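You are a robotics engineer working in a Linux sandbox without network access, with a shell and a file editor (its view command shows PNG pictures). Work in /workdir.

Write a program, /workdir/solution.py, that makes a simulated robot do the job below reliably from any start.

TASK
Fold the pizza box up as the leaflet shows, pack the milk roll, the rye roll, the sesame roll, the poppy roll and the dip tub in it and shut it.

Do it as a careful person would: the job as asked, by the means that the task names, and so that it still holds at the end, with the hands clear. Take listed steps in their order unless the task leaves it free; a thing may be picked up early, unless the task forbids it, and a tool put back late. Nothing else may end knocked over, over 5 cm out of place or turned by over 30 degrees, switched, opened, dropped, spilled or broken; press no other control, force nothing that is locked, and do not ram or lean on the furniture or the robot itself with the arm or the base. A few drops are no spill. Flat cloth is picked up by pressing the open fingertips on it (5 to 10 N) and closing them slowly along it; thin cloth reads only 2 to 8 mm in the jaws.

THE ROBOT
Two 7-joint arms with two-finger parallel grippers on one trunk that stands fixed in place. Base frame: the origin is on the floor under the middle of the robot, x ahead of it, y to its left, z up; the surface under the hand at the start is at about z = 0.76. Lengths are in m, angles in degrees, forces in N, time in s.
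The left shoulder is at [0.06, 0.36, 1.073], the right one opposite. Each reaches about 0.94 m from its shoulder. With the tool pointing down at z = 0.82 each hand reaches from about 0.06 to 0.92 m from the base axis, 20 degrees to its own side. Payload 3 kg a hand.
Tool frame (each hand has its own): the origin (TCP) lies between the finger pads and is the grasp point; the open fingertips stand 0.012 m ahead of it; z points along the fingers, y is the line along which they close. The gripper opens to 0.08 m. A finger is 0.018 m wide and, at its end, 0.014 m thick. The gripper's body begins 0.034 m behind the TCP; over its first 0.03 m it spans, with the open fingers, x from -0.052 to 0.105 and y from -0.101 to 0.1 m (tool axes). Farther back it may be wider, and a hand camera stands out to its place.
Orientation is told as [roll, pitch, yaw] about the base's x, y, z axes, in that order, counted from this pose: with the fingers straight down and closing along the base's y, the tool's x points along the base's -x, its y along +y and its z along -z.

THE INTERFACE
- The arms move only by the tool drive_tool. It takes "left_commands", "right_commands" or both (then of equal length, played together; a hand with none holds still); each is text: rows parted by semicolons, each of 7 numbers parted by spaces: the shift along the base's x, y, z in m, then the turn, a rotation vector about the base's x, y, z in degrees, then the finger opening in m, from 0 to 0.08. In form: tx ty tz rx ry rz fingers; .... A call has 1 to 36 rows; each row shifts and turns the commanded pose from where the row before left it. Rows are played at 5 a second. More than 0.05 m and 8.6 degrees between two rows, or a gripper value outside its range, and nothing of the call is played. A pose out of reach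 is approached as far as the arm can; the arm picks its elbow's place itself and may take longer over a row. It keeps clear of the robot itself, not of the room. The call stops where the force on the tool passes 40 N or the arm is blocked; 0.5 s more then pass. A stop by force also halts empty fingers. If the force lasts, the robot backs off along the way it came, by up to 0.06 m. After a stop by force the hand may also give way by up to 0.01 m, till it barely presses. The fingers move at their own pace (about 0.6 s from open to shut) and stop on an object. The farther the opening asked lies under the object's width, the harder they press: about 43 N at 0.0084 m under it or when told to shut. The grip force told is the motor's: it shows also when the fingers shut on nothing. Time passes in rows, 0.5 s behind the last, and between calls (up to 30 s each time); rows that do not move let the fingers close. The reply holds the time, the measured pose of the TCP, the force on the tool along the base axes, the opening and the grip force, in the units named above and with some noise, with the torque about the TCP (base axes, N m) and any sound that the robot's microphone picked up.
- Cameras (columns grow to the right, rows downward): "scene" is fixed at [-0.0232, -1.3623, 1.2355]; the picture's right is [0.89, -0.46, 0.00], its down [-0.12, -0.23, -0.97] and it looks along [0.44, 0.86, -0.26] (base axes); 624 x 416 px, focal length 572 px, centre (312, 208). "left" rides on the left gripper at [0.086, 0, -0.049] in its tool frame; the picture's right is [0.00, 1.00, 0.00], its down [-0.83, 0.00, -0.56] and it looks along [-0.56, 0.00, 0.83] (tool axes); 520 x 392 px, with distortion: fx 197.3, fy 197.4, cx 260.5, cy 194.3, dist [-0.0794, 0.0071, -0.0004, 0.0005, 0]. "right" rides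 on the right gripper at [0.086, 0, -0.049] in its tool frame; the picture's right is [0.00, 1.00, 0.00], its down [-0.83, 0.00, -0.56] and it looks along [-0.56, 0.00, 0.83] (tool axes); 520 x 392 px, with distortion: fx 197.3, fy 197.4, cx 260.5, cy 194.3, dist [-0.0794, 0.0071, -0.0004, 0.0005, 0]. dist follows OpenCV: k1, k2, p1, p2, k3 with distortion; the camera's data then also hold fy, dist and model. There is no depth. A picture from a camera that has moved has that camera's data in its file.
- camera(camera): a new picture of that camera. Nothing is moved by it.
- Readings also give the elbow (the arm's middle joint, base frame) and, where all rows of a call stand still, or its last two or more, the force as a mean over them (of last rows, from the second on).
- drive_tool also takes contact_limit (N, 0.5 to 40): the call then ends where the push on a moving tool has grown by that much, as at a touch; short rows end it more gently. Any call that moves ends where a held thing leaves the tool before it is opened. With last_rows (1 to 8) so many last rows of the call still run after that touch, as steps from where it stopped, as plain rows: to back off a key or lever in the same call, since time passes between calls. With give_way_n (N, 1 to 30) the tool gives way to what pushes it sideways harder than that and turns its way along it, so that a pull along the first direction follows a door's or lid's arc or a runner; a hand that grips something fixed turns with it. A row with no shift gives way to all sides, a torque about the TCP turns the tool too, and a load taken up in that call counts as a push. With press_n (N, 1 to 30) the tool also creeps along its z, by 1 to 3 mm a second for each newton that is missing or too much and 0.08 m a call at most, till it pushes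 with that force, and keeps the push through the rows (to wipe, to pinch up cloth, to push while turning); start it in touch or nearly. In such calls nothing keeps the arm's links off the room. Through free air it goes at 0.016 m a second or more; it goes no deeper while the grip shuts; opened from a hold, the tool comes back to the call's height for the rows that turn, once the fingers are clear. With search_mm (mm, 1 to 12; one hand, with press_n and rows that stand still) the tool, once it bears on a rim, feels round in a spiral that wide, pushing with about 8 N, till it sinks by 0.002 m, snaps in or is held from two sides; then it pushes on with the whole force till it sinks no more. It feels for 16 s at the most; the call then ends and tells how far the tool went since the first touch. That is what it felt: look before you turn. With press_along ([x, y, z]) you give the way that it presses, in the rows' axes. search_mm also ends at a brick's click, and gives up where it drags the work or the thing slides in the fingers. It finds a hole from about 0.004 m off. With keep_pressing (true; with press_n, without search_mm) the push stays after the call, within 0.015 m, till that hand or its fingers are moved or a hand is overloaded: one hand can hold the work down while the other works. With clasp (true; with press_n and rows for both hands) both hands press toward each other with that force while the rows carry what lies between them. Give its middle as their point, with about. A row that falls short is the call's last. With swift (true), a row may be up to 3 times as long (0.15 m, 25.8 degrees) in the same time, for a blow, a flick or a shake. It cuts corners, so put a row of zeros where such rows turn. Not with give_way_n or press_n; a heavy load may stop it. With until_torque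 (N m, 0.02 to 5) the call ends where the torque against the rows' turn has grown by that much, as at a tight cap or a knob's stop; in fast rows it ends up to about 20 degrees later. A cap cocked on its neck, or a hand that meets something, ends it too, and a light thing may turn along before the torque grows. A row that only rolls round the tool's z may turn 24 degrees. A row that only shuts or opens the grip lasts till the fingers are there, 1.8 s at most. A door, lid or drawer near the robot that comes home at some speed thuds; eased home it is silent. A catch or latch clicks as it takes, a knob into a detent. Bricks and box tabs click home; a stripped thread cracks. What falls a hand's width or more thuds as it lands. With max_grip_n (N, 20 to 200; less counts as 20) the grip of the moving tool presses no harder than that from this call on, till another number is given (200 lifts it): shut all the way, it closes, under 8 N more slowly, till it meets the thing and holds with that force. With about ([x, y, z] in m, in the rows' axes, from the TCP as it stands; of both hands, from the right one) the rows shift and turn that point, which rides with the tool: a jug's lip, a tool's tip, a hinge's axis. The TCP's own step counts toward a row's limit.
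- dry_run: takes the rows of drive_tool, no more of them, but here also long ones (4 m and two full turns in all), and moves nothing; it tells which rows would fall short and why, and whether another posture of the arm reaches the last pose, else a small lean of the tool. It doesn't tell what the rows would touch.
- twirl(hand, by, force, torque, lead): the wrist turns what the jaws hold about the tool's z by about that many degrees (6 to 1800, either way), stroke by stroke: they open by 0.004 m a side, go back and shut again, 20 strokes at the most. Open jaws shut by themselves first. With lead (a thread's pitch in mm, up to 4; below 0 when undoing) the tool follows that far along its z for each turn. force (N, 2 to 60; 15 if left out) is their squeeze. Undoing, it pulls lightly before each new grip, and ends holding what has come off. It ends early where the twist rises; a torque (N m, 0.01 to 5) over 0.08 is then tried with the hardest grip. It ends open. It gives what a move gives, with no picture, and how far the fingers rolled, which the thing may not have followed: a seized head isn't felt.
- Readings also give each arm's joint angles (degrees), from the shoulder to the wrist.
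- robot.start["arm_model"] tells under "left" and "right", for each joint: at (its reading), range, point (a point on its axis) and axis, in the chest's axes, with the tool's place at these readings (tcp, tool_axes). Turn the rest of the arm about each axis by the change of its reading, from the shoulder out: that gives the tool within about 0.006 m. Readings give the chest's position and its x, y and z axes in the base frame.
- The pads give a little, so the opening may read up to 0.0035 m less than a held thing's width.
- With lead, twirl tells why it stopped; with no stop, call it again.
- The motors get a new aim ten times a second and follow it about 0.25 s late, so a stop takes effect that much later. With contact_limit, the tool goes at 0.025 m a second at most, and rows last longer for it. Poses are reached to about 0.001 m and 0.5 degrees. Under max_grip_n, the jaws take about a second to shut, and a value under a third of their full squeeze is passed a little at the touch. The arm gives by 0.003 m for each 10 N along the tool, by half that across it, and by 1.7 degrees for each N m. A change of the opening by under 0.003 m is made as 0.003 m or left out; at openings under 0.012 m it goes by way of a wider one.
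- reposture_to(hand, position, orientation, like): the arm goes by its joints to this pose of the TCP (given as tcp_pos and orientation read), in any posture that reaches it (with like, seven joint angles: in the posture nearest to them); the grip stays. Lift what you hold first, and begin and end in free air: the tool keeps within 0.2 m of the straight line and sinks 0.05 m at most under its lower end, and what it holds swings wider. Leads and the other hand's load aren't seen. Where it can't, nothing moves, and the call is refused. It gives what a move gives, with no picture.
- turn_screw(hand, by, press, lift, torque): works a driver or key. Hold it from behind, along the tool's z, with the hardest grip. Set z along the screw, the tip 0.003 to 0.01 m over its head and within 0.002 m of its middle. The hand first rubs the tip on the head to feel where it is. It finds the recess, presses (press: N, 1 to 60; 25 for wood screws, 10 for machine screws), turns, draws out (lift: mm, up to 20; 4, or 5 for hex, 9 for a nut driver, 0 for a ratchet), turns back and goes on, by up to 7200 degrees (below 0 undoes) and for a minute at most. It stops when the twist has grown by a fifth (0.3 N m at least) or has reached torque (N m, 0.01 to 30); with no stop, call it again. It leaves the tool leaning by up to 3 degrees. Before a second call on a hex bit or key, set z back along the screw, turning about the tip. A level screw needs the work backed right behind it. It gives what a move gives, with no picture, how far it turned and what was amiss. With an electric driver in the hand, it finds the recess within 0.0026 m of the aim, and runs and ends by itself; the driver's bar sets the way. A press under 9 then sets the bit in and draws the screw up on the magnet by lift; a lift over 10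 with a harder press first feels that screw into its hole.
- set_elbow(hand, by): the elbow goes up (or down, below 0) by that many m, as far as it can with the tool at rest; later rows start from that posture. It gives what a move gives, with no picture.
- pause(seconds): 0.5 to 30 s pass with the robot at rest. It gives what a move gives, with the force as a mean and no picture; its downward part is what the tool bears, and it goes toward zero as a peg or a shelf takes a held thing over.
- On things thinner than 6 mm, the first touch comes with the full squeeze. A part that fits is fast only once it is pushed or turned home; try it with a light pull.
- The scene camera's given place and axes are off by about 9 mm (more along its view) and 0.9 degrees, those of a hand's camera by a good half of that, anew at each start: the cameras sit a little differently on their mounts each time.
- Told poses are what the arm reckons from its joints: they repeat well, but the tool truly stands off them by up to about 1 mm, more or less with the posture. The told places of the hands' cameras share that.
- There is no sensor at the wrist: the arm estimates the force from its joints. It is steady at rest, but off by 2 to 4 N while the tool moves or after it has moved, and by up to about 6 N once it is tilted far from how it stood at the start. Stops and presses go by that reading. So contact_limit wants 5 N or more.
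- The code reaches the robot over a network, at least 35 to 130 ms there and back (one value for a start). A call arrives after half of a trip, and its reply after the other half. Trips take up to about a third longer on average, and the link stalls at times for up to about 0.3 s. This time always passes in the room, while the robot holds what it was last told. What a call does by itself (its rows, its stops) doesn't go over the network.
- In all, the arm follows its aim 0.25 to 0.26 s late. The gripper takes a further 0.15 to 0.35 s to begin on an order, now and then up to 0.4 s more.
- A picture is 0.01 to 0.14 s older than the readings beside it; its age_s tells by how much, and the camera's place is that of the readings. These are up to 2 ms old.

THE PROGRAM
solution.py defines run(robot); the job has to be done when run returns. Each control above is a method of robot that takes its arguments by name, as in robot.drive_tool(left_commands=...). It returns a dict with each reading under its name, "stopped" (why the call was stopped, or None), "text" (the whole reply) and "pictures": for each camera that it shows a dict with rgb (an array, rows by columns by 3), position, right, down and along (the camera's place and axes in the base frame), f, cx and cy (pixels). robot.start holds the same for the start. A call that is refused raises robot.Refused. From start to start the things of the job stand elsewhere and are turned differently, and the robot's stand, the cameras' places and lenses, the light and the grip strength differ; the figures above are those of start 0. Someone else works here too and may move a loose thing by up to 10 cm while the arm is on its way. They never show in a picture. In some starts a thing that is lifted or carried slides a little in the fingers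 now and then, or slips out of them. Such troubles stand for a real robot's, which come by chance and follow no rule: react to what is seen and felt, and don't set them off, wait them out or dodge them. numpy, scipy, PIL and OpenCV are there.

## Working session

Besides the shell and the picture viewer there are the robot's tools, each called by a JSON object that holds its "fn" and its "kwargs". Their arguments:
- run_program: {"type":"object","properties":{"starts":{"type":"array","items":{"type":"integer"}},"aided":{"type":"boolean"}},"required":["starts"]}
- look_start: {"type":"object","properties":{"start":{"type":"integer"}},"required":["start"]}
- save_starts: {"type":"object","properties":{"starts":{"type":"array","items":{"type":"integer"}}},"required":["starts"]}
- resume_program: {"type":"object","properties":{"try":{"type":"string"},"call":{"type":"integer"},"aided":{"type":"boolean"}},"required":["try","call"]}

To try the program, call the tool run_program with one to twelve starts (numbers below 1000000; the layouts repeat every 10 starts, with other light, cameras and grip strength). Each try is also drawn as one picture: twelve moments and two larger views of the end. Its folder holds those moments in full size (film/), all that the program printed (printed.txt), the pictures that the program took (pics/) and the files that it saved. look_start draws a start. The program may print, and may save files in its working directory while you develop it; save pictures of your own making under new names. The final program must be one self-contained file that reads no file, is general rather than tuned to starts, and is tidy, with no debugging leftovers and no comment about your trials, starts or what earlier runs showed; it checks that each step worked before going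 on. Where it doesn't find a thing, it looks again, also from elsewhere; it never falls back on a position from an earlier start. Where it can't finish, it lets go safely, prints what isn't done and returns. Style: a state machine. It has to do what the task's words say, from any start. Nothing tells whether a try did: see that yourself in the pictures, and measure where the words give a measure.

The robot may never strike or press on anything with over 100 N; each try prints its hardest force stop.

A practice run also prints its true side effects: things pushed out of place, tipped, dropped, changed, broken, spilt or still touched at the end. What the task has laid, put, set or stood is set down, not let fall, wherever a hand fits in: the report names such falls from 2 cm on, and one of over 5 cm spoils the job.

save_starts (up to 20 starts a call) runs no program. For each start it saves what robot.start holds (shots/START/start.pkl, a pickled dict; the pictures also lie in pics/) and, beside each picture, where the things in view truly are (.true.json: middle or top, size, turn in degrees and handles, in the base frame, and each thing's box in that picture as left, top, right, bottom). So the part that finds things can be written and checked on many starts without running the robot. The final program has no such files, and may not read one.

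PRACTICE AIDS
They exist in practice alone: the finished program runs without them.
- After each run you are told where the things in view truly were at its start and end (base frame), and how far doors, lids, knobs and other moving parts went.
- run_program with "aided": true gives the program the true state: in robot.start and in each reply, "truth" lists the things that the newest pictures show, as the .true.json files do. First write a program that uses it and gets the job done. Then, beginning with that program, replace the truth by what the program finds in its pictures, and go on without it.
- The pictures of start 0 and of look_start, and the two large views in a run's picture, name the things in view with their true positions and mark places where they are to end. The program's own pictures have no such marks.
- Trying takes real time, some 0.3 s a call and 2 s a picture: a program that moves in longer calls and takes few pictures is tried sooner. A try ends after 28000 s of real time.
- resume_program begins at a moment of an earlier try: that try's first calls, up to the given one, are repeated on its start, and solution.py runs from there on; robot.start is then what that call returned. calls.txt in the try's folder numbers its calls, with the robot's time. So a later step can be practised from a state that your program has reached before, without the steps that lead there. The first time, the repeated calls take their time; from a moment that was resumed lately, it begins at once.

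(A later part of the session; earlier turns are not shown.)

{"fn": "run_program", "kwargs": {"starts": [2020,2021,2022,2023,2024,2025,2026,2027,2028,2029,2034,2035], "aided": false}}

```text
start 2020: the program ran to its end; ended at 790 s after 429 calls; force stops 0; side effects: none; picture: runs/102_start2020/film.png
truly, at the start (base frame, m): pizza box middle [0.604, -0.254, 0.761], turned -178.0 degrees; milk roll middle [0.475, 0.113, 0.782], turned -80.0 degrees; pizza box inside top [0.604, -0.256, 0.763], turned -178.0 degrees; rye roll middle [0.489, 0.03, 0.781], turned -55.0 degrees; sesame roll middle [0.56, 0.127, 0.781], turned -30.0 degrees; poppy roll middle [0.574, 0.044, 0.781], turned -5.0 degrees; dip tub middle [0.669, 0.04, 0.773], turned -88.0 degrees; pizza box back wall middle [0.608, -0.378, 0.761], turned to -0.0 degrees (shut 90.0, open 0.0); pizza box left side middle [0.722, -0.25, 0.761], turned to 0.0 degrees (shut 90.0, open 0.0); pizza box left back ear middle [0.726, -0.373, 0.761], turned to 0.0 degrees (shut 90.0, open 0.0); pizza box right side middle [0.486, -0.258, 0.761], turned to 0.0 degrees (shut 90.0, open 0.0); pizza box right back ear middle [0.49, -0.381, 0.761], turned to 0.0 degrees (shut 90.0, open 0.0); bread board middle [0.525, 0.078, 0.764], turned -80.0 degrees; pizza box front wall middle [0.6, -0.131, 0.761], turned to -0.0 degrees (shut 90.0, open 0.0); pizza box lid middle [0.612, -0.495, 0.761], turned to 0.0 degrees (shut 90.0, open 0.0); pizza box left front ear middle [0.718, -0.128, 0.761], turned to -0.0 degrees (shut 90.0, open 0.0)
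truly, at the end (base frame, m): pizza box wall top middle [0.519, -0.05, 0.815], turned to 87.7 degrees (shut 90.0, open 0.0); pizza box lid middle [0.518, -0.15, 0.813], turned to 93.0 degrees (shut 90.0, open 0.0); pizza box lid flap middle [0.519, -0.058, 0.79], turned to 86.7 degrees (shut 90.0, open 0.0); pizza box inner wall middle [0.519, -0.054, 0.789], turned to 91.6 degrees (shut 90.0, open 0.0); pizza box front wall middle [0.519, -0.046, 0.788], turned to 89.5 degrees (shut 90.0, open 0.0); pizza box right lid wing middle [0.434, -0.146, 0.793], turned to 98.9 degrees (shut 90.0, open 0.0); pizza box right side middle [0.427, -0.143, 0.788], turned to 89.8 degrees (shut 90.0, open 0.0); pizza box left lid wing middle [0.602, -0.148, 0.792], turned to 97.2 degrees (shut 90.0, open 0.0); pizza box left side middle [0.61, -0.144, 0.788], turned to 89.9 degrees (shut 90.0, open 0.0); pizza box back wall middle [0.517, -0.241, 0.788], turned to 87.7 degrees (shut 90.0, open 0.0); bread board middle [0.525, 0.078, 0.764], turned -80.0 degrees; pizza box leaflet middle [0.829, 0.158, 0.893], turned -79.0 degrees
truly, parts that move: pizza box back wall turns from 90 (shut) to 0 (open) degrees: -0 at the start, -0.1 to 90.5 on the way, 87.7 at the end; pizza box left side turns from 90 (shut) to 0 (open) degrees: 0 at the start, -0.1 to 156.5 on the way, 89.9 at the end; pizza box left back ear turns from 90 (shut) to 0 (open) degrees: 0 at the start, -55 to 162.5 on the way, 89.5 at the end; pizza box right side turns from 90 (shut) to 0 (open) degrees: 0 at the start, 0 to 155.4 on the way, 89.8 at the end; pizza box right back ear turns from 90 (shut) to 0 (open) degrees: 0 at the start, -60.2 to 161.5 on the way, 89.5 at the end; pizza box front wall turns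 from 90 (shut) to 0 (open) degrees: -0 at the start, -0.4 to 90.5 on the way, 89.5 at the end; pizza box lid turns from 90 (shut) to 0 (open) degrees: 0 at the start, -2.9 to 93 on the way, 93 at the end; pizza box left front ear turns from 90 (shut) to 0 (open) degrees: -0 at the start, -63.7 to 163.1 on the way, 89.6 at the end

start 2021: the program ran to its end; ended at 828 s after 454 calls; force stops 0; side effects: none; picture: runs/102_start2021/film.png
truly, at the start (base frame, m): pizza box middle [0.627, -0.153, 0.761], turned 165.0 degrees; milk roll middle [0.487, 0.222, 0.782], turned -90.0 degrees; pizza box inside top [0.627, -0.155, 0.763], turned 165.0 degrees; rye roll middle [0.487, 0.138, 0.781], turned -65.0 degrees; sesame roll middle [0.573, 0.222, 0.781], turned -40.0 degrees; poppy roll middle [0.573, 0.138, 0.781], turned -15.0 degrees; dip tub middle [0.671, 0.11, 0.773], turned -81.0 degrees; pizza box back wall middle [0.596, -0.273, 0.761], turned to -0.0 degrees (shut 90.0, open 0.0); pizza box right back ear middle [0.482, -0.242, 0.761], turned to 0.0 degrees (shut 90.0, open 0.0); pizza box right side middle [0.513, -0.124, 0.761], turned to 0.0 degrees (shut 90.0, open 0.0); pizza box left back ear middle [0.711, -0.302, 0.761], turned to 0.0 degrees (shut 90.0, open 0.0); pizza box lid middle [0.567, -0.387, 0.761], turned to 0.0 degrees (shut 90.0, open 0.0); pizza box left side middle [0.741, -0.183, 0.761], turned to 0.0 degrees (shut 90.0, open 0.0); pizza box right lid wing middle [0.461, -0.363, 0.761], turned to 0.0 degrees (shut 90.0, open 0.0); pizza box left lid wing middle [0.67, -0.417, 0.761], turned to 0.0 degrees (shut 90.0, open 0.0); pizza box front wall middle [0.658, -0.034, 0.761], turned to -0.0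 degrees (shut 90.0, open 0.0)
truly, at the end (base frame, m): pizza box wall top middle [0.517, -0.01, 0.815], turned to 87.6 degrees (shut 90.0, open 0.0); pizza box lid middle [0.518, -0.111, 0.813], turned to 93.0 degrees (shut 90.0, open 0.0); pizza box lid flap middle [0.517, -0.018, 0.79], turned to 86.8 degrees (shut 90.0, open 0.0); pizza box inner wall middle [0.517, -0.014, 0.789], turned to 91.6 degrees (shut 90.0, open 0.0); pizza box front wall middle [0.517, -0.007, 0.788], turned to 89.5 degrees (shut 90.0, open 0.0); pizza box right lid wing middle [0.432, -0.108, 0.793], turned to 93.6 degrees (shut 90.0, open 0.0); pizza box left lid wing middle [0.604, -0.107, 0.793], turned to 92.2 degrees (shut 90.0, open 0.0); pizza box right side middle [0.426, -0.104, 0.788], turned to 89.7 degrees (shut 90.0, open 0.0); pizza box left side middle [0.609, -0.103, 0.788], turned to 90.0 degrees (shut 90.0, open 0.0); pizza box back wall middle [0.519, -0.201, 0.788], turned to 87.7 degrees (shut 90.0, open 0.0); bread board middle [0.53, 0.18, 0.764], turned -90.0 degrees
truly, parts that move: pizza box back wall turns from 90 (shut) to 0 (open) degrees: -0 at the start, -0.1 to 90.5 on the way, 87.7 at the end; pizza box right back ear turns from 90 (shut) to 0 (open) degrees: 0 at the start, -60.1 to 161.5 on the way, 89.5 at the end; pizza box right side turns from 90 (shut) to 0 (open) degrees: 0 at the start, 0 to 155.4 on the way, 89.7 at the end; pizza box left back ear turns from 90 (shut) to 0 (open) degrees: 0 at the start, -55.6 to 162.4 on the way, 89.5 at the end; pizza box lid turns from 90 (shut) to 0 (open) degrees: 0 at the start, -2.6 to 93 on the way, 93 at the end; pizza box left side turns from 90 (shut) to 0 (open) degrees: 0 at the start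, -0.1 to 156.6 on the way, 90 at the end; pizza box right lid wing turns from 90 (shut) to 0 (open) degrees: 0 at the start, 0 to 172 on the way, 93.6 at the end; pizza box left lid wing turns from 90 (shut) to 0 (open) degrees: 0 at the start, 0 to 172 on the way, 92.2 at the end

start 2022: the program ran to its end; ended at 492 s after 233 calls; force stops 4, the hardest at 48 N; side effects: none; picture: runs/102_start2022/film.png
truly, at the start (base frame, m): pizza box middle [0.549, -0.22, 0.761], turned -157.0 degrees; milk roll middle [0.437, 0.172, 0.782], turned -90.0 degrees; pizza box inside top [0.55, -0.221, 0.763], turned -157.0 degrees; rye roll middle [0.437, 0.088, 0.781], turned -65.0 degrees; sesame roll middle [0.523, 0.172, 0.781], turned -40.0 degrees; poppy roll middle [0.523, 0.088, 0.781], turned -15.0 degrees; dip tub middle [0.62, 0.086, 0.773], turned -82.0 degrees; pizza box leaflet middle [0.78, 0.21, 0.893], turned -75.0 degrees; pizza box front wall middle [0.501, -0.107, 0.761], turned to -0.0 degrees (shut 90.0, open 0.0); pizza box wall top middle [0.489, -0.079, 0.761], turned to -0.0 degrees (shut 90.0, open 0.0); pizza box right front ear middle [0.392, -0.154, 0.761], turned to -0.0 degrees (shut 90.0, open 0.0); pizza box inner wall middle [0.477, -0.052, 0.761], turned to -0.0 degrees (shut 90.0, open 0.0); pizza box right side middle [0.441, -0.266, 0.761], turned to 0.0 degrees (shut 90.0, open 0.0); pizza box left front ear middle [0.609, -0.061, 0.761], turned to -0.0 degrees (shut 90.0, open 0.0); pizza box left side middle [0.658, -0.173, 0.761], turned to 0.0 degrees (shut 90.0, open 0.0); pizza box back wall middle [0.598, -0.333, 0.761], turned to -0.0 degrees (shut 90.0, open 0.0)
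truly, at the end (base frame, m): pizza box middle [0.403, -0.176, 0.761], turned 179.0 degrees; pizza box inside top [0.403, -0.178, 0.763], turned 179.0 degrees; rye roll middle [0.437, 0.088, 0.781], turned -65.0 degrees; sesame roll middle [0.523, 0.172, 0.781], turned -40.0 degrees; poppy roll middle [0.523, 0.088, 0.781], turned -15.0 degrees; dip tub middle [0.62, 0.086, 0.773], turned -82.0 degrees; pizza box inner wall middle [0.405, -0.061, 0.822], turned to 39.3 degrees (shut 90.0, open 0.0); pizza box wall top middle [0.406, -0.041, 0.801], turned to 54.6 degrees (shut 90.0, open 0.0); pizza box front wall middle [0.405, -0.06, 0.78], turned to 42.8 degrees (shut 90.0, open 0.0); pizza box right back ear middle [0.339, -0.271, 0.788], turned to 84.9 degrees (shut 90.0, open 0.0); pizza box left back ear middle [0.463, -0.273, 0.788], turned to 84.7 degrees (shut 90.0, open 0.0); pizza box right front ear middle [0.342, -0.08, 0.788], turned to 86.3 degrees (shut 90.0, open 0.0); pizza box left front ear middle [0.467, -0.083, 0.788], turned to 87.0 degrees (shut 90.0, open 0.0); pizza box back wall middle [0.401, -0.3, 0.762], turned to 0.4 degrees (shut 90.0, open 0.0); pizza box left side middle [0.494, -0.178, 0.788], turned to 90.3 degrees (shut 90.0, open 0.0); pizza box right side middle [0.311, -0.175, 0.788], turned to 89.3 degrees (shut 90.0, open 0.0)
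truly, parts that move: pizza box front wall turns from 90 (shut) to 0 (open) degrees: -0 at the start, -0.3 to 89 on the way, 42.8 at the end; pizza box wall top turns from 90 (shut) to 0 (open) degrees: -0 at the start, -0 to 97.2 on the way, 54.6 at the end; pizza box right front ear turns from 90 (shut) to 0 (open) degrees: -0 at the start, -52.4 to 162.7 on the way, 86.3 at the end; pizza box inner wall turns from 90 (shut) to 0 (open) degrees: -0 at the start, -0 to 73.9 on the way, 39.3 at the end; pizza box right side turns from 90 (shut) to 0 (open) degrees: 0 at the start, 0 to 155.2 on the way, 89.3 at the end; pizza box left front ear turns from 90 (shut) to 0 (open) degrees: -0 at the start, -64.6 to 162.2 on the way, 87 at the end; pizza box left side turns from 90 (shut) to 0 (open) degrees: 0 at the start, -0.1 to 156.7 on the way, 90.3 at the end; pizza box back wall turns from 90 (shut) to 0 (open) degrees: -0 at the start, -0.1 to 9.2 on the way, 0.4 at the end
inner_wall: stopped in row 5 (right hand): the force on the tool passed its limit at 40 N (the readings are from after the stop)
inner_wall: stopped in row 6 (left hand): the force on the tool passed its limit at 42 N (the readings are from after the stop)
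inner_wall: stopped in row 7 (left hand): the force on the tool passed its limit at 48 N (the readings are from after the stop)
inner_wall: stopped in row 7 (left hand): the force on the tool passed its limit at 45 N (the readings are from after the stop)
Not done: folding the box, packing the milk roll, packing the rye roll, packing the sesame roll, packing the poppy roll, packing the dip tub, shutting the box

start 2023: the program ran to its end; ended at 822 s after 448 calls; force stops 0; side effects: none; picture: runs/102_start2023/film.png
truly, at the start (base frame, m): pizza box middle [0.608, -0.288, 0.761], turned -171.0 degrees; milk roll middle [0.47, 0.145, 0.782], turned -77.0 degrees; pizza box inside top [0.608, -0.29, 0.763], turned -171.0 degrees; rye roll middle [0.488, 0.063, 0.781], turned -52.0 degrees; sesame roll middle [0.554, 0.164, 0.781], turned -27.0 degrees; poppy roll middle [0.572, 0.082, 0.781], turned -2.0 degrees; dip tub middle [0.671, 0.062, 0.773], turned -99.0 degrees; pizza box leaflet middle [0.83, 0.16, 0.893], turned -75.0 degrees; pizza box right front ear middle [0.472, -0.186, 0.761], turned to -0.0 degrees (shut 90.0, open 0.0); pizza box front wall middle [0.588, -0.167, 0.761], turned to -0.0 degrees (shut 90.0, open 0.0); pizza box wall top middle [0.583, -0.137, 0.761], turned to -0.0 degrees (shut 90.0, open 0.0); pizza box right side middle [0.491, -0.307, 0.761], turned to 0.0 degrees (shut 90.0, open 0.0); pizza box inner wall middle [0.579, -0.108, 0.761], turned to -0.0 degrees (shut 90.0, open 0.0); pizza box left front ear middle [0.705, -0.148, 0.761], turned to -0.0 degrees (shut 90.0, open 0.0); pizza box left side middle [0.725, -0.269, 0.761], turned to 0.0 degrees (shut 90.0, open 0.0); pizza box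 right back ear middle [0.511, -0.428, 0.761], turned to 0.0 degrees (shut 90.0, open 0.0)
truly, at the end (base frame, m): pizza box wall top middle [0.518, -0.011, 0.815], turned to 87.0 degrees (shut 90.0, open 0.0); pizza box lid middle [0.518, -0.111, 0.811], turned to 94.3 degrees (shut 90.0, open 0.0); pizza box inner wall middle [0.518, -0.015, 0.789], turned to 92.6 degrees (shut 90.0, open 0.0); pizza box lid flap middle [0.518, -0.019, 0.786], turned to 85.2 degrees (shut 90.0, open 0.0); pizza box front wall middle [0.518, -0.008, 0.788], turned to 89.5 degrees (shut 90.0, open 0.0); pizza box right side middle [0.427, -0.105, 0.788], turned to 89.6 degrees (shut 90.0, open 0.0); pizza box left lid wing middle [0.602, -0.108, 0.79], turned to 99.1 degrees (shut 90.0, open 0.0); pizza box left side middle [0.61, -0.104, 0.788], turned to 89.7 degrees (shut 90.0, open 0.0); pizza box back wall middle [0.519, -0.202, 0.788], turned to 87.8 degrees (shut 90.0, open 0.0); bread board middle [0.521, 0.114, 0.764], turned -77.0 degrees; pizza box leaflet middle [0.83, 0.16, 0.893], turned -75.0 degrees
truly, parts that move: pizza box right front ear turns from 90 (shut) to 0 (open) degrees: -0 at the start, -53.2 to 162.2 on the way, 89.6 at the end; pizza box front wall turns from 90 (shut) to 0 (open) degrees: -0 at the start, -0.5 to 90.4 on the way, 89.5 at the end; pizza box wall top turns from 90 (shut) to 0 (open) degrees: -0 at the start, -0 to 97.1 on the way, 87 at the end; pizza box right side turns from 90 (shut) to 0 (open) degrees: 0 at the start, 0 to 155.5 on the way, 89.6 at the end; pizza box inner wall turns from 90 (shut) to 0 (open) degrees: -0 at the start, -0 to 110.4 on the way, 92.6 at the end; pizza box left front ear turns from 90 (shut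) to 0 (open) degrees: -0 at the start, -64.1 to 162.9 on the way, 89.6 at the end; pizza box left side turns from 90 (shut) to 0 (open) degrees: 0 at the start, -0.1 to 156.6 on the way, 89.7 at the end; pizza box right back ear turns from 90 (shut) to 0 (open) degrees: 0 at the start, -60.5 to 161.5 on the way, 89.6 at the end

start 2024: the program ran to its end; ended at 831 s after 438 calls; force stops 0; side effects: none; picture: runs/102_start2024/film.png
truly, at the start (base frame, m): pizza box middle [0.563, -0.32, 0.761], turned -164.0 degrees; milk roll middle [0.487, 0.072, 0.782], turned -90.0 degrees; pizza box inside top [0.564, -0.322, 0.763], turned -164.0 degrees; rye roll middle [0.487, -0.012, 0.781], turned -65.0 degrees; sesame roll middle [0.573, 0.072, 0.781], turned -40.0 degrees; poppy roll middle [0.573, -0.012, 0.781], turned -15.0 degrees; dip tub middle [0.666, -0.011, 0.773], turned -77.0 degrees; pizza box left side middle [0.677, -0.288, 0.761], turned to 0.0 degrees (shut 90.0, open 0.0); pizza box back wall middle [0.596, -0.439, 0.761], turned to -0.0 degrees (shut 90.0, open 0.0); pizza box right side middle [0.449, -0.352, 0.761], turned to 0.0 degrees (shut 90.0, open 0.0); pizza box left back ear middle [0.71, -0.406, 0.761], turned to 0.0 degrees (shut 90.0, open 0.0); pizza box front wall middle [0.53, -0.201, 0.761], turned to -0.0 degrees (shut 90.0, open 0.0); pizza box right back ear middle [0.483, -0.47, 0.761], turned to 0.0 degrees (shut 90.0, open 0.0); pizza box left front ear middle [0.644, -0.17, 0.761], turned to -0.0 degrees (shut 90.0, open 0.0); pizza box wall top middle [0.522, -0.172, 0.761], turned to -0.0 degrees (shut 90.0, open 0.0); pizza box right front ear middle [0.417, -0.234, 0.761], turned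 to -0.0 degrees (shut 90.0, open 0.0)
truly, at the end (base frame, m): pizza box wall top middle [0.519, -0.099, 0.815], turned to 88.3 degrees (shut 90.0, open 0.0); pizza box lid middle [0.518, -0.199, 0.814], turned to 92.7 degrees (shut 90.0, open 0.0); pizza box lid flap middle [0.519, -0.107, 0.791], turned to 87.0 degrees (shut 90.0, open 0.0); pizza box inner wall middle [0.519, -0.103, 0.789], turned to 90.9 degrees (shut 90.0, open 0.0); pizza box front wall middle [0.519, -0.096, 0.788], turned to 89.5 degrees (shut 90.0, open 0.0); pizza box right lid wing middle [0.434, -0.195, 0.793], turned to 98.8 degrees (shut 90.0, open 0.0); pizza box right side middle [0.426, -0.192, 0.788], turned to 89.9 degrees (shut 90.0, open 0.0); pizza box left lid wing middle [0.604, -0.197, 0.793], turned to 92.8 degrees (shut 90.0, open 0.0); pizza box left side middle [0.609, -0.193, 0.788], turned to 89.9 degrees (shut 90.0, open 0.0); pizza box back wall middle [0.517, -0.29, 0.788], turned to 87.7 degrees (shut 90.0, open 0.0); bread board middle [0.53, 0.03, 0.764], turned -90.0 degrees; pizza box leaflet middle [0.83, 0.11, 0.893], turned -75.0 degrees
truly, parts that move: pizza box left side turns from 90 (shut) to 0 (open) degrees: 0 at the start, -0.1 to 156.7 on the way, 89.9 at the end; pizza box back wall turns from 90 (shut) to 0 (open) degrees: -0 at the start, -0.1 to 90.5 on the way, 87.7 at the end; pizza box right side turns from 90 (shut) to 0 (open) degrees: 0 at the start, 0 to 155.4 on the way, 89.9 at the end; pizza box left back ear turns from 90 (shut) to 0 (open) degrees: 0 at the start, -55.6 to 162.8 on the way, 89.5 at the end; pizza box front wall turns from 90 (shut) to 0 (open) degrees: -0 at the start, -0.4 to 90.5 on the way, 89.5 at the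 end; pizza box right back ear turns from 90 (shut) to 0 (open) degrees: 0 at the start, -60 to 162.3 on the way, 89.5 at the end; pizza box left front ear turns from 90 (shut) to 0 (open) degrees: -0 at the start, -64.3 to 163.3 on the way, 89.6 at the end; pizza box wall top turns from 90 (shut) to 0 (open) degrees: -0 at the start, -0 to 97.9 on the way, 88.3 at the end

start 2025: the program ran to its end; ended at 787 s after 431 calls; force stops 0; side effects: none; picture: runs/102_start2025/film.png
truly, at the start (base frame, m): pizza box middle [0.717, -0.247, 0.761], turned -176.0 degrees; milk roll middle [0.582, 0.175, 0.782], turned -87.0 degrees; pizza box inside top [0.717, -0.248, 0.763], turned -176.0 degrees; rye roll middle [0.587, 0.092, 0.781], turned -62.0 degrees; sesame roll middle [0.668, 0.18, 0.781], turned -37.0 degrees; poppy roll middle [0.672, 0.096, 0.781], turned -12.0 degrees; dip tub middle [0.775, 0.09, 0.773], turned -90.0 degrees; bread board middle [0.627, 0.136, 0.764], turned -87.0 degrees; pizza box right side middle [0.599, -0.256, 0.761], turned to 0.0 degrees (shut 90.0, open 0.0); pizza box right back ear middle [0.608, -0.378, 0.761], turned to 0.0 degrees (shut 90.0, open 0.0); pizza box right front ear middle [0.59, -0.133, 0.761], turned to -0.0 degrees (shut 90.0, open 0.0)
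truly, at the end (base frame, m): pizza box middle [0.618, -0.104, 0.761], turned -180.0 degrees; pizza box wall top middle [0.617, -0.01, 0.815], turned to 88.1 degrees (shut 90.0, open 0.0); pizza box lid middle [0.618, -0.111, 0.813], turned to 92.9 degrees (shut 90.0, open 0.0); pizza box lid flap middle [0.617, -0.018, 0.79], turned to 86.8 degrees (shut 90.0, open 0.0); pizza box inner wall middle [0.617, -0.014, 0.789], turned to 91.1 degrees (shut 90.0, open 0.0); pizza box front wall middle [0.617, -0.007, 0.788], turned to 89.5 degrees (shut 90.0, open 0.0); pizza box right lid wing middle [0.534, -0.108, 0.793], turned to 99.2 degrees (shut 90.0, open 0.0); pizza box right side middle [0.526, -0.104, 0.788], turned to 89.7 degrees (shut 90.0, open 0.0); pizza box left side middle [0.709, -0.103, 0.788], turned to 89.8 degrees (shut 90.0, open 0.0); pizza box back wall middle [0.618, -0.201, 0.788], turned to 87.7 degrees (shut 90.0, open 0.0); bread board middle [0.627, 0.136, 0.764], turned -87.0 degrees; pizza box leaflet middle [0.93, 0.21, 0.893], turned -75.0 degrees
truly, parts that move: pizza box right side turns from 90 (shut) to 0 (open) degrees: 0 at the start, 0 to 155.1 on the way, 89.7 at the end; pizza box right back ear turns from 90 (shut) to 0 (open) degrees: 0 at the start, -59.2 to 160.9 on the way, 89.5 at the end; pizza box right front ear turns from 90 (shut) to 0 (open) degrees: -0 at the start, -52.2 to 161.6 on the way, 89.6 at the end; pizza box front wall turns from 90 (shut) to 0 (open) degrees: -0 at the start, -0.6 to 90.5 on the way, 89.5 at the end; pizza box wall top turns from 90 (shut) to 0 (open) degrees: -0 at the start, -0.1 to 97.5 on the way, 88.1 at the end; pizza box inner wall turns from 90 (shut) to 0 (open) degrees: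 -0 at the start, -0 to 109.7 on the way, 91.1 at the end; pizza box back wall turns from 90 (shut) to 0 (open) degrees: -0 at the start, -0.1 to 90.5 on the way, 87.7 at the end; pizza box right lid wing turns from 90 (shut) to 0 (open) degrees: 0 at the start, 0 to 171.8 on the way, 99.2 at the end

start 2026: the program ran to its end; ended at 823 s after 443 calls; force stops 0; side effects: none; picture: runs/102_start2026/film.png
truly, at the start (base frame, m): pizza box middle [0.552, -0.187, 0.761], turned 150.0 degrees; milk roll middle [0.435, 0.242, 0.782], turned -88.0 degrees; pizza box inside top [0.551, -0.189, 0.763], turned 150.0 degrees; rye roll middle [0.439, 0.158, 0.781], turned -63.0 degrees; sesame roll middle [0.521, 0.246, 0.781], turned -38.0 degrees; poppy roll middle [0.525, 0.162, 0.781], turned -13.0 degrees; dip tub middle [0.625, 0.14, 0.773], turned -90.0 degrees; pizza box left side middle [0.655, -0.246, 0.761], turned to 0.0 degrees (shut 90.0, open 0.0); pizza box back wall middle [0.491, -0.295, 0.761], turned to -0.0 degrees (shut 90.0, open 0.0); pizza box left back ear middle [0.595, -0.352, 0.761], turned to 0.0 degrees (shut 90.0, open 0.0); pizza box right side middle [0.449, -0.129, 0.761], turned to 0.0 degrees (shut 90.0, open 0.0); pizza box front wall middle [0.613, -0.08, 0.761], turned to -0.0 degrees (shut 90.0, open 0.0); pizza box left front ear middle [0.715, -0.139, 0.761], turned to -0.0 degrees (shut 90.0, open 0.0); pizza box right back ear middle [0.389, -0.236, 0.761], turned to 0.0 degrees (shut 90.0, open 0.0); pizza box wall top middle [0.628, -0.054, 0.761], turned to -0.0 degrees (shut 90.0, open 0.0); pizza box leaflet middle [0.78, 0.26, 0.893], turned -75.0 degrees
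truly, at the end (base frame, m): pizza box wall top middle [0.507, -0.012, 0.815], turned to 86.1 degrees (shut 90.0, open 0.0); pizza box lid middle [0.507, -0.112, 0.813], turned to 93.0 degrees (shut 90.0, open 0.0); pizza box lid flap middle [0.507, -0.02, 0.79], turned to 86.8 degrees (shut 90.0, open 0.0); pizza box inner wall middle [0.507, -0.015, 0.789], turned to 93.2 degrees (shut 90.0, open 0.0); pizza box front wall middle [0.507, -0.008, 0.788], turned to 89.5 degrees (shut 90.0, open 0.0); pizza box right lid wing middle [0.42, -0.109, 0.792], turned to 90.3 degrees (shut 90.0, open 0.0); pizza box right side middle [0.415, -0.105, 0.788], turned to 89.7 degrees (shut 90.0, open 0.0); pizza box left side middle [0.598, -0.105, 0.788], turned to 89.8 degrees (shut 90.0, open 0.0); pizza box back wall middle [0.507, -0.203, 0.788], turned to 87.7 degrees (shut 90.0, open 0.0); bread board middle [0.48, 0.202, 0.764], turned -88.0 degrees; pizza box leaflet middle [0.78, 0.26, 0.893], turned -75.0 degrees
truly, parts that move: pizza box left side turns from 90 (shut) to 0 (open) degrees: 0 at the start, -0.1 to 156.1 on the way, 89.8 at the end; pizza box back wall turns from 90 (shut) to 0 (open) degrees: -0 at the start, -0.1 to 90.5 on the way, 87.7 at the end; pizza box left back ear turns from 90 (shut) to 0 (open) degrees: 0 at the start, -54.5 to 161.9 on the way, 89.5 at the end; pizza box right side turns from 90 (shut) to 0 (open) degrees: 0 at the start, 0 to 155.3 on the way, 89.7 at the end; pizza box front wall turns from 90 (shut) to 0 (open) degrees: -0 at the start, -0.4 to 90.5 on the way, 89.5 at the end; pizza box left front ear turns from 90 (shut) to 0 (open) degrees: -0 at the start, -62.4 to 164.1 on the way, 89.6 at the end; pizza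 box right back ear turns from 90 (shut) to 0 (open) degrees: 0 at the start, -59.6 to 163 on the way, 89.5 at the end; pizza box wall top turns from 90 (shut) to 0 (open) degrees: -0 at the start, -0 to 97.5 on the way, 86.1 at the end

start 2027: the program ran to its end; ended at 820 s after 433 calls; force stops 0; side effects: none; picture: runs/102_start2027/film.png
truly, at the start (base frame, m): pizza box middle [0.586, -0.151, 0.761], turned -171.0 degrees; milk roll middle [0.487, 0.222, 0.782], turned -90.0 degrees; pizza box inside top [0.587, -0.153, 0.763], turned -171.0 degrees; rye roll middle [0.487, 0.138, 0.781], turned -65.0 degrees; sesame roll middle [0.573, 0.222, 0.781], turned -40.0 degrees; poppy roll middle [0.573, 0.138, 0.781], turned -15.0 degrees; dip tub middle [0.667, 0.129, 0.773], turned -85.0 degrees; bread board middle [0.53, 0.18, 0.764], turned -90.0 degrees; pizza box back wall middle [0.606, -0.273, 0.761], turned to -0.0 degrees (shut 90.0, open 0.0); pizza box right side middle [0.47, -0.17, 0.761], turned to 0.0 degrees (shut 90.0, open 0.0); pizza box right back ear middle [0.49, -0.291, 0.761], turned to 0.0 degrees (shut 90.0, open 0.0); pizza box left side middle [0.703, -0.132, 0.761], turned to 0.0 degrees (shut 90.0, open 0.0); pizza box left back ear middle [0.723, -0.253, 0.761], turned to 0.0 degrees (shut 90.0, open 0.0); pizza box front wall middle [0.566, -0.029, 0.761], turned to -0.0 degrees (shut 90.0, open 0.0); pizza box lid middle [0.626, -0.389, 0.761], turned to 0.0 degrees (shut 90.0, open 0.0); pizza box right front ear middle [0.45, -0.05, 0.761], turned to -0.0 degrees (shut 90.0, open 0.0)
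truly, at the end (base frame, m): pizza box wall top middle [0.517, -0.012, 0.815], turned to 86.8 degrees (shut 90.0, open 0.0); pizza box lid middle [0.518, -0.112, 0.814], turned to 92.9 degrees (shut 90.0, open 0.0); pizza box lid flap middle [0.517, -0.02, 0.791], turned to 86.9 degrees (shut 90.0, open 0.0); pizza box inner wall middle [0.517, -0.015, 0.789], turned to 92.4 degrees (shut 90.0, open 0.0); pizza box front wall middle [0.517, -0.008, 0.788], turned to 89.5 degrees (shut 90.0, open 0.0); pizza box right lid wing middle [0.432, -0.109, 0.793], turned to 92.7 degrees (shut 90.0, open 0.0); pizza box left lid wing middle [0.604, -0.108, 0.793], turned to 92.0 degrees (shut 90.0, open 0.0); pizza box right side middle [0.426, -0.106, 0.788], turned to 89.7 degrees (shut 90.0, open 0.0); pizza box left side middle [0.609, -0.105, 0.788], turned to 89.9 degrees (shut 90.0, open 0.0); pizza box back wall middle [0.518, -0.203, 0.788], turned to 87.6 degrees (shut 90.0, open 0.0); bread board middle [0.53, 0.18, 0.764], turned -90.0 degrees
truly, parts that move: pizza box back wall turns from 90 (shut) to 0 (open) degrees: -0 at the start, -0.1 to 90.5 on the way, 87.6 at the end; pizza box right side turns from 90 (shut) to 0 (open) degrees: 0 at the start, 0 to 155.3 on the way, 89.7 at the end; pizza box right back ear turns from 90 (shut) to 0 (open) degrees: 0 at the start, -59.9 to 161.7 on the way, 89.5 at the end; pizza box left side turns from 90 (shut) to 0 (open) degrees: 0 at the start, -0.1 to 156.5 on the way, 89.9 at the end; pizza box left back ear turns from 90 (shut) to 0 (open) degrees: 0 at the start, -55.4 to 162.9 on the way, 89.5 at the end; pizza box front wall turns from 90 (shut) to 0 (open) degrees: -0 at the start, -0.6 to 90.5 on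 the way, 89.5 at the end; pizza box lid turns from 90 (shut) to 0 (open) degrees: 0 at the start, -2.4 to 92.9 on the way, 92.9 at the end; pizza box right front ear turns from 90 (shut) to 0 (open) degrees: -0 at the start, -52.5 to 163.3 on the way, 89.6 at the end

start 2028: the program ran to its end; ended at 85 s after 56 calls; force stops 0; side effects: none; picture: runs/102_start2028/film.png
truly, at the start (base frame, m): pizza box middle [0.614, -0.149, 0.761], turned -175.0 degrees; milk roll middle [0.479, 0.215, 0.782], turned -83.0 degrees; pizza box inside top [0.614, -0.15, 0.763], turned -175.0 degrees; rye roll middle [0.49, 0.132, 0.781], turned -58.0 degrees; sesame roll middle [0.564, 0.226, 0.781], turned -33.0 degrees; poppy roll middle [0.575, 0.143, 0.781], turned -8.0 degrees; dip tub middle [0.668, 0.147, 0.773], turned -91.0 degrees; pizza box right side middle [0.496, -0.158, 0.761], turned to 0.0 degrees (shut 90.0, open 0.0); pizza box right front ear middle [0.486, -0.036, 0.761], turned to -0.0 degrees (shut 90.0, open 0.0); pizza box front wall middle [0.603, -0.026, 0.761], turned to -0.0 degrees (shut 90.0, open 0.0); pizza box wall top middle [0.601, 0.004, 0.761], turned to -0.0 degrees (shut 90.0, open 0.0); pizza box inner wall middle [0.599, 0.033, 0.761], turned to -0.0 degrees (shut 90.0, open 0.0); pizza box right back ear middle [0.506, -0.28, 0.761], turned to 0.0 degrees (shut 90.0, open 0.0); pizza box back wall middle [0.624, -0.271, 0.761], turned to -0.0 degrees (shut 90.0, open 0.0); bread board middle [0.527, 0.179, 0.764], turned -83.0 degrees; pizza box left side middle [0.731, -0.139, 0.761], turned to 0.0 degrees (shut 90.0, open 0.0)
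truly, at the end (base frame, m): pizza box middle [0.614, -0.149, 0.761], turned -175.0 degrees; milk roll middle [0.479, 0.215, 0.782], turned -83.0 degrees; pizza box inside top [0.614, -0.15, 0.763], turned -175.0 degrees; rye roll middle [0.49, 0.132, 0.781], turned -58.0 degrees; sesame roll middle [0.564, 0.226, 0.781], turned -33.0 degrees; poppy roll middle [0.575, 0.143, 0.781], turned -8.0 degrees; dip tub middle [0.668, 0.147, 0.773], turned -91.0 degrees; pizza box front wall middle [0.603, -0.026, 0.761], turned to -0.0 degrees (shut 90.0, open 0.0); pizza box right side middle [0.496, -0.158, 0.761], turned to 0.0 degrees (shut 90.0, open 0.0); pizza box wall top middle [0.601, 0.004, 0.761], turned to -0.0 degrees (shut 90.0, open 0.0); pizza box right front ear middle [0.486, -0.036, 0.761], turned to -0.0 degrees (shut 90.0, open 0.0); pizza box left side middle [0.731, -0.139, 0.761], turned to 0.0 degrees (shut 90.0, open 0.0); pizza box inner wall middle [0.599, 0.033, 0.761], turned to -0.0 degrees (shut 90.0, open 0.0); pizza box back wall middle [0.624, -0.271, 0.761], turned to -0.0 degrees (shut 90.0, open 0.0); pizza box left front ear middle [0.721, -0.017, 0.761], turned to -0.0 degrees (shut 90.0, open 0.0); pizza box right back ear middle [0.506, -0.28, 0.761], turned to 0.0 degrees (shut 90.0, open 0.0)
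truly, parts that move: pizza box right side turns from 90 (shut) to 0 (open) degrees: 0 at the start, 0 to 0 on the way, 0 at the end; pizza box right front ear turns from 90 (shut) to 0 (open) degrees: -0 at the start, -0 to -0 on the way, -0 at the end; pizza box front wall turns from 90 (shut) to 0 (open) degrees: -0 at the start, -0 to -0 on the way, -0 at the end; pizza box wall top turns from 90 (shut) to 0 (open) degrees: -0 at the start, -0 to -0 on the way, -0 at the end; pizza box inner wall turns from 90 (shut) to 0 (open) degrees: -0 at the start, -0 to -0 on the way, -0 at the end; pizza box right back ear turns from 90 (shut) to 0 (open) degrees: 0 at the start, 0 to 0 on the way, 0 at the end; pizza box back wall turns from 90 (shut) to 0 (open) degrees: -0 at the start, -0 to -0 on the way, -0 at the end; pizza box left side turns from 90 (shut) to 0 (open) degrees: 0 at the start, 0 to 0 on the way, 0 at the end
survey: the table's edge is not seen
survey: the table's edge is not seen
survey: the table's edge is not seen
survey: the table's edge is not seen
Not done: folding the box, packing the milk roll, packing the rye roll, packing the sesame roll, packing the poppy roll, packing the dip tub, shutting the box

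start 2029: the program ran to its end; ended at 815 s after 432 calls; force stops 0; side effects: none; picture: runs/102_start2029/film.png
truly, at the start (base frame, m): pizza box middle [0.676, -0.15, 0.761], turned -165.0 degrees; milk roll middle [0.584, 0.204, 0.782], turned -92.0 degrees; pizza box inside top [0.676, -0.152, 0.763], turned -165.0 degrees; rye roll middle [0.581, 0.12, 0.781], turned -67.0 degrees; sesame roll middle [0.67, 0.201, 0.781], turned -42.0 degrees; poppy roll middle [0.667, 0.117, 0.781], turned -17.0 degrees; dip tub middle [0.766, 0.131, 0.773], turned -91.0 degrees; pizza box right side middle [0.562, -0.182, 0.761], turned to 0.0 degrees (shut 90.0, open 0.0); pizza box right front ear middle [0.529, -0.064, 0.761], turned to -0.0 degrees (shut 90.0, open 0.0); pizza box front wall middle [0.643, -0.032, 0.761], turned to -0.0 degrees (shut 90.0, open 0.0); pizza box right back ear middle [0.594, -0.3, 0.761], turned to 0.0 degrees (shut 90.0, open 0.0); pizza box wall top middle [0.635, -0.003, 0.761], turned to -0.0 degrees (shut 90.0, open 0.0); pizza box inner wall middle [0.627, 0.026, 0.761], turned to -0.0 degrees (shut 90.0, open 0.0); pizza box back wall middle [0.708, -0.269, 0.761], turned to -0.0 degrees (shut 90.0, open 0.0); pizza box left side middle [0.79, -0.119, 0.761], turned to 0.0 degrees (shut 90.0, open 0.0); pizza box left front ear middle [0.757, -0.001, 0.761], turned to -0.0 degrees (shut 90.0, open 0.0)
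truly, at the end (base frame, m): pizza box wall top middle [0.615, -0.011, 0.815], turned to 87.3 degrees (shut 90.0, open 0.0); pizza box lid middle [0.614, -0.111, 0.813], turned to 93.2 degrees (shut 90.0, open 0.0); pizza box lid flap middle [0.615, -0.019, 0.79], turned to 86.6 degrees (shut 90.0, open 0.0); pizza box inner wall middle [0.615, -0.014, 0.789], turned to 91.9 degrees (shut 90.0, open 0.0); pizza box front wall middle [0.615, -0.007, 0.788], turned to 89.5 degrees (shut 90.0, open 0.0); pizza box right lid wing middle [0.528, -0.108, 0.792], turned to 91.6 degrees (shut 90.0, open 0.0); pizza box left lid wing middle [0.701, -0.109, 0.792], turned to 91.4 degrees (shut 90.0, open 0.0); pizza box right side middle [0.523, -0.104, 0.788], turned to 89.7 degrees (shut 90.0, open 0.0); pizza box left side middle [0.706, -0.105, 0.788], turned to 90.2 degrees (shut 90.0, open 0.0); pizza box back wall middle [0.614, -0.202, 0.788], turned to 87.7 degrees (shut 90.0, open 0.0); bread board middle [0.626, 0.161, 0.764], turned -92.0 degrees
truly, parts that move: pizza box right side turns from 90 (shut) to 0 (open) degrees: 0 at the start, 0 to 155.5 on the way, 89.7 at the end; pizza box right front ear turns from 90 (shut) to 0 (open) degrees: -0 at the start, -53 to 161.8 on the way, 89.6 at the end; pizza box front wall turns from 90 (shut) to 0 (open) degrees: -0 at the start, -0.4 to 90.5 on the way, 89.5 at the end; pizza box right back ear turns from 90 (shut) to 0 (open) degrees: 0 at the start, -60.2 to 162.6 on the way, 89.5 at the end; pizza box wall top turns from 90 (shut) to 0 (open) degrees: -0 at the start, -0 to 97.5 on the way, 87.3 at the end; pizza box inner wall turns from 90 (shut) to 0 (open) degrees: -0 at the start, -0 to 110.5 on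 the way, 91.9 at the end; pizza box back wall turns from 90 (shut) to 0 (open) degrees: -0 at the start, -0.1 to 90.5 on the way, 87.7 at the end; pizza box left side turns from 90 (shut) to 0 (open) degrees: 0 at the start, -0.1 to 156.4 on the way, 90.2 at the end

start 2034: the program ran to its end; ended at 817 s after 445 calls; force stops 0; side effects: none; picture: runs/102_start2034/film.png
truly, at the start (base frame, m): pizza box middle [0.563, -0.32, 0.761], turned -164.0 degrees; milk roll middle [0.487, 0.072, 0.782], turned -90.0 degrees; pizza box inside top [0.564, -0.322, 0.763], turned -164.0 degrees; rye roll middle [0.487, -0.012, 0.781], turned -65.0 degrees; sesame roll middle [0.573, 0.072, 0.781], turned -40.0 degrees; poppy roll middle [0.573, -0.012, 0.781], turned -15.0 degrees; dip tub middle [0.666, -0.012, 0.773], turned -77.0 degrees; pizza box right side middle [0.449, -0.352, 0.761], turned to 0.0 degrees (shut 90.0, open 0.0); pizza box right back ear middle [0.482, -0.47, 0.761], turned to 0.0 degrees (shut 90.0, open 0.0); pizza box right front ear middle [0.417, -0.234, 0.761], turned to -0.0 degrees (shut 90.0, open 0.0); pizza box back wall middle [0.596, -0.439, 0.761], turned to -0.0 degrees (shut 90.0, open 0.0); pizza box front wall middle [0.53, -0.201, 0.761], turned to -0.0 degrees (shut 90.0, open 0.0); pizza box wall top middle [0.522, -0.173, 0.761], turned to -0.0 degrees (shut 90.0, open 0.0); bread board middle [0.53, 0.03, 0.764], turned -90.0 degrees; pizza box inner wall middle [0.514, -0.144, 0.761], turned to 0.0 degrees (shut 90.0, open 0.0); pizza box right lid wing middle [0.525, -0.585, 0.761], turned to 0.0 degrees (shut 90.0, open 0.0)
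truly, at the end (base frame, m): pizza box wall top middle [0.519, -0.097, 0.815], turned to 87.1 degrees (shut 90.0, open 0.0); pizza box lid middle [0.518, -0.198, 0.814], turned to 92.6 degrees (shut 90.0, open 0.0); pizza box lid flap middle [0.518, -0.105, 0.792], turned to 87.2 degrees (shut 90.0, open 0.0); pizza box inner wall middle [0.518, -0.101, 0.789], turned to 92.1 degrees (shut 90.0, open 0.0); pizza box front wall middle [0.519, -0.094, 0.788], turned to 89.5 degrees (shut 90.0, open 0.0); pizza box right lid wing middle [0.432, -0.194, 0.793], turned to 91.9 degrees (shut 90.0, open 0.0); pizza box right side middle [0.426, -0.19, 0.788], turned to 89.4 degrees (shut 90.0, open 0.0); pizza box left lid wing middle [0.604, -0.195, 0.793], turned to 92.6 degrees (shut 90.0, open 0.0); pizza box left side middle [0.61, -0.191, 0.788], turned to 90.0 degrees (shut 90.0, open 0.0); pizza box back wall middle [0.518, -0.288, 0.788], turned to 87.6 degrees (shut 90.0, open 0.0); bread board middle [0.53, 0.03, 0.764], turned -90.0 degrees; pizza box leaflet middle [0.83, 0.11, 0.893], turned -75.0 degrees
truly, parts that move: pizza box right side turns from 90 (shut) to 0 (open) degrees: 0 at the start, 0 to 155.2 on the way, 89.4 at the end; pizza box right back ear turns from 90 (shut) to 0 (open) degrees: 0 at the start, -59.4 to 161.5 on the way, 89.5 at the end; pizza box right front ear turns from 90 (shut) to 0 (open) degrees: -0 at the start, -52 to 162.7 on the way, 89.6 at the end; pizza box back wall turns from 90 (shut) to 0 (open) degrees: -0 at the start, -0.1 to 90.5 on the way, 87.6 at the end; pizza box front wall turns from 90 (shut) to 0 (open) degrees: -0 at the start, -0.3 to 90.5 on the way, 89.5 at the end; pizza box wall top turns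 from 90 (shut) to 0 (open) degrees: -0 at the start, -0 to 97.2 on the way, 87.1 at the end; pizza box inner wall turns from 90 (shut) to 0 (open) degrees: 0 at the start, 0 to 106.4 on the way, 92.1 at the end; pizza box right lid wing turns from 90 (shut) to 0 (open) degrees: 0 at the start, 0 to 172 on the way, 91.9 at the end

start 2035: the program ran to its end; ended at 839 s after 435 calls; force stops 0; side effects: none; picture: runs/102_start2035/film.png
truly, at the start (base frame, m): pizza box middle [0.717, -0.247, 0.761], turned -176.0 degrees; milk roll middle [0.582, 0.175, 0.782], turned -87.0 degrees; pizza box inside top [0.717, -0.248, 0.763], turned -176.0 degrees; rye roll middle [0.587, 0.092, 0.781], turned -62.0 degrees; sesame roll middle [0.668, 0.18, 0.781], turned -37.0 degrees; poppy roll middle [0.672, 0.096, 0.781], turned -12.0 degrees; dip tub middle [0.775, 0.09, 0.773], turned -90.0 degrees; bread board middle [0.627, 0.136, 0.764], turned -87.0 degrees; pizza box right side middle [0.599, -0.256, 0.761], turned to 0.0 degrees (shut 90.0, open 0.0); pizza box right front ear middle [0.59, -0.133, 0.761], turned to -0.0 degrees (shut 90.0, open 0.0); pizza box right back ear middle [0.608, -0.378, 0.761], turned to 0.0 degrees (shut 90.0, open 0.0); pizza box leaflet middle [0.93, 0.21, 0.893], turned -75.0 degrees
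truly, at the end (base frame, m): pizza box wall top middle [0.617, -0.012, 0.815], turned to 87.6 degrees (shut 90.0, open 0.0); pizza box lid middle [0.617, -0.112, 0.814], turned to 92.6 degrees (shut 90.0, open 0.0); pizza box lid flap middle [0.617, -0.02, 0.792], turned to 87.2 degrees (shut 90.0, open 0.0); pizza box inner wall middle [0.617, -0.015, 0.789], turned to 91.6 degrees (shut 90.0, open 0.0); pizza box front wall middle [0.617, -0.008, 0.788], turned to 89.5 degrees (shut 90.0, open 0.0); pizza box right lid wing middle [0.533, -0.109, 0.793], turned to 99.3 degrees (shut 90.0, open 0.0); pizza box right side middle [0.525, -0.105, 0.788], turned to 89.8 degrees (shut 90.0, open 0.0); pizza box left side middle [0.708, -0.105, 0.788], turned to 90.0 degrees (shut 90.0, open 0.0); pizza box back wall middle [0.617, -0.203, 0.788], turned to 87.7 degrees (shut 90.0, open 0.0); bread board middle [0.627, 0.136, 0.764], turned -87.0 degrees; pizza box leaflet middle [0.93, 0.21, 0.893], turned -75.0 degrees
truly, parts that move: pizza box right side turns from 90 (shut) to 0 (open) degrees: 0 at the start, 0 to 155.5 on the way, 89.8 at the end; pizza box right front ear turns from 90 (shut) to 0 (open) degrees: -0 at the start, -52.8 to 163.1 on the way, 89.6 at the end; pizza box right back ear turns from 90 (shut) to 0 (open) degrees: 0 at the start, -60.4 to 161.9 on the way, 89.5 at the end; pizza box front wall turns from 90 (shut) to 0 (open) degrees: -0 at the start, -0.4 to 90.5 on the way, 89.5 at the end; pizza box wall top turns from 90 (shut) to 0 (open) degrees: -0 at the start, -0 to 97.2 on the way, 87.6 at the end; pizza box inner wall turns from 90 (shut) to 0 (open) degrees: -0 at the start, -0 to 111.7 on the way, 91.6 at the end; pizza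 box back wall turns from 90 (shut) to 0 (open) degrees: -0 at the start, -0.6 to 90.5 on the way, 87.7 at the end; pizza box right lid wing turns from 90 (shut) to 0 (open) degrees: 0 at the start, 0 to 172 on the way, 99.3 at the end
```

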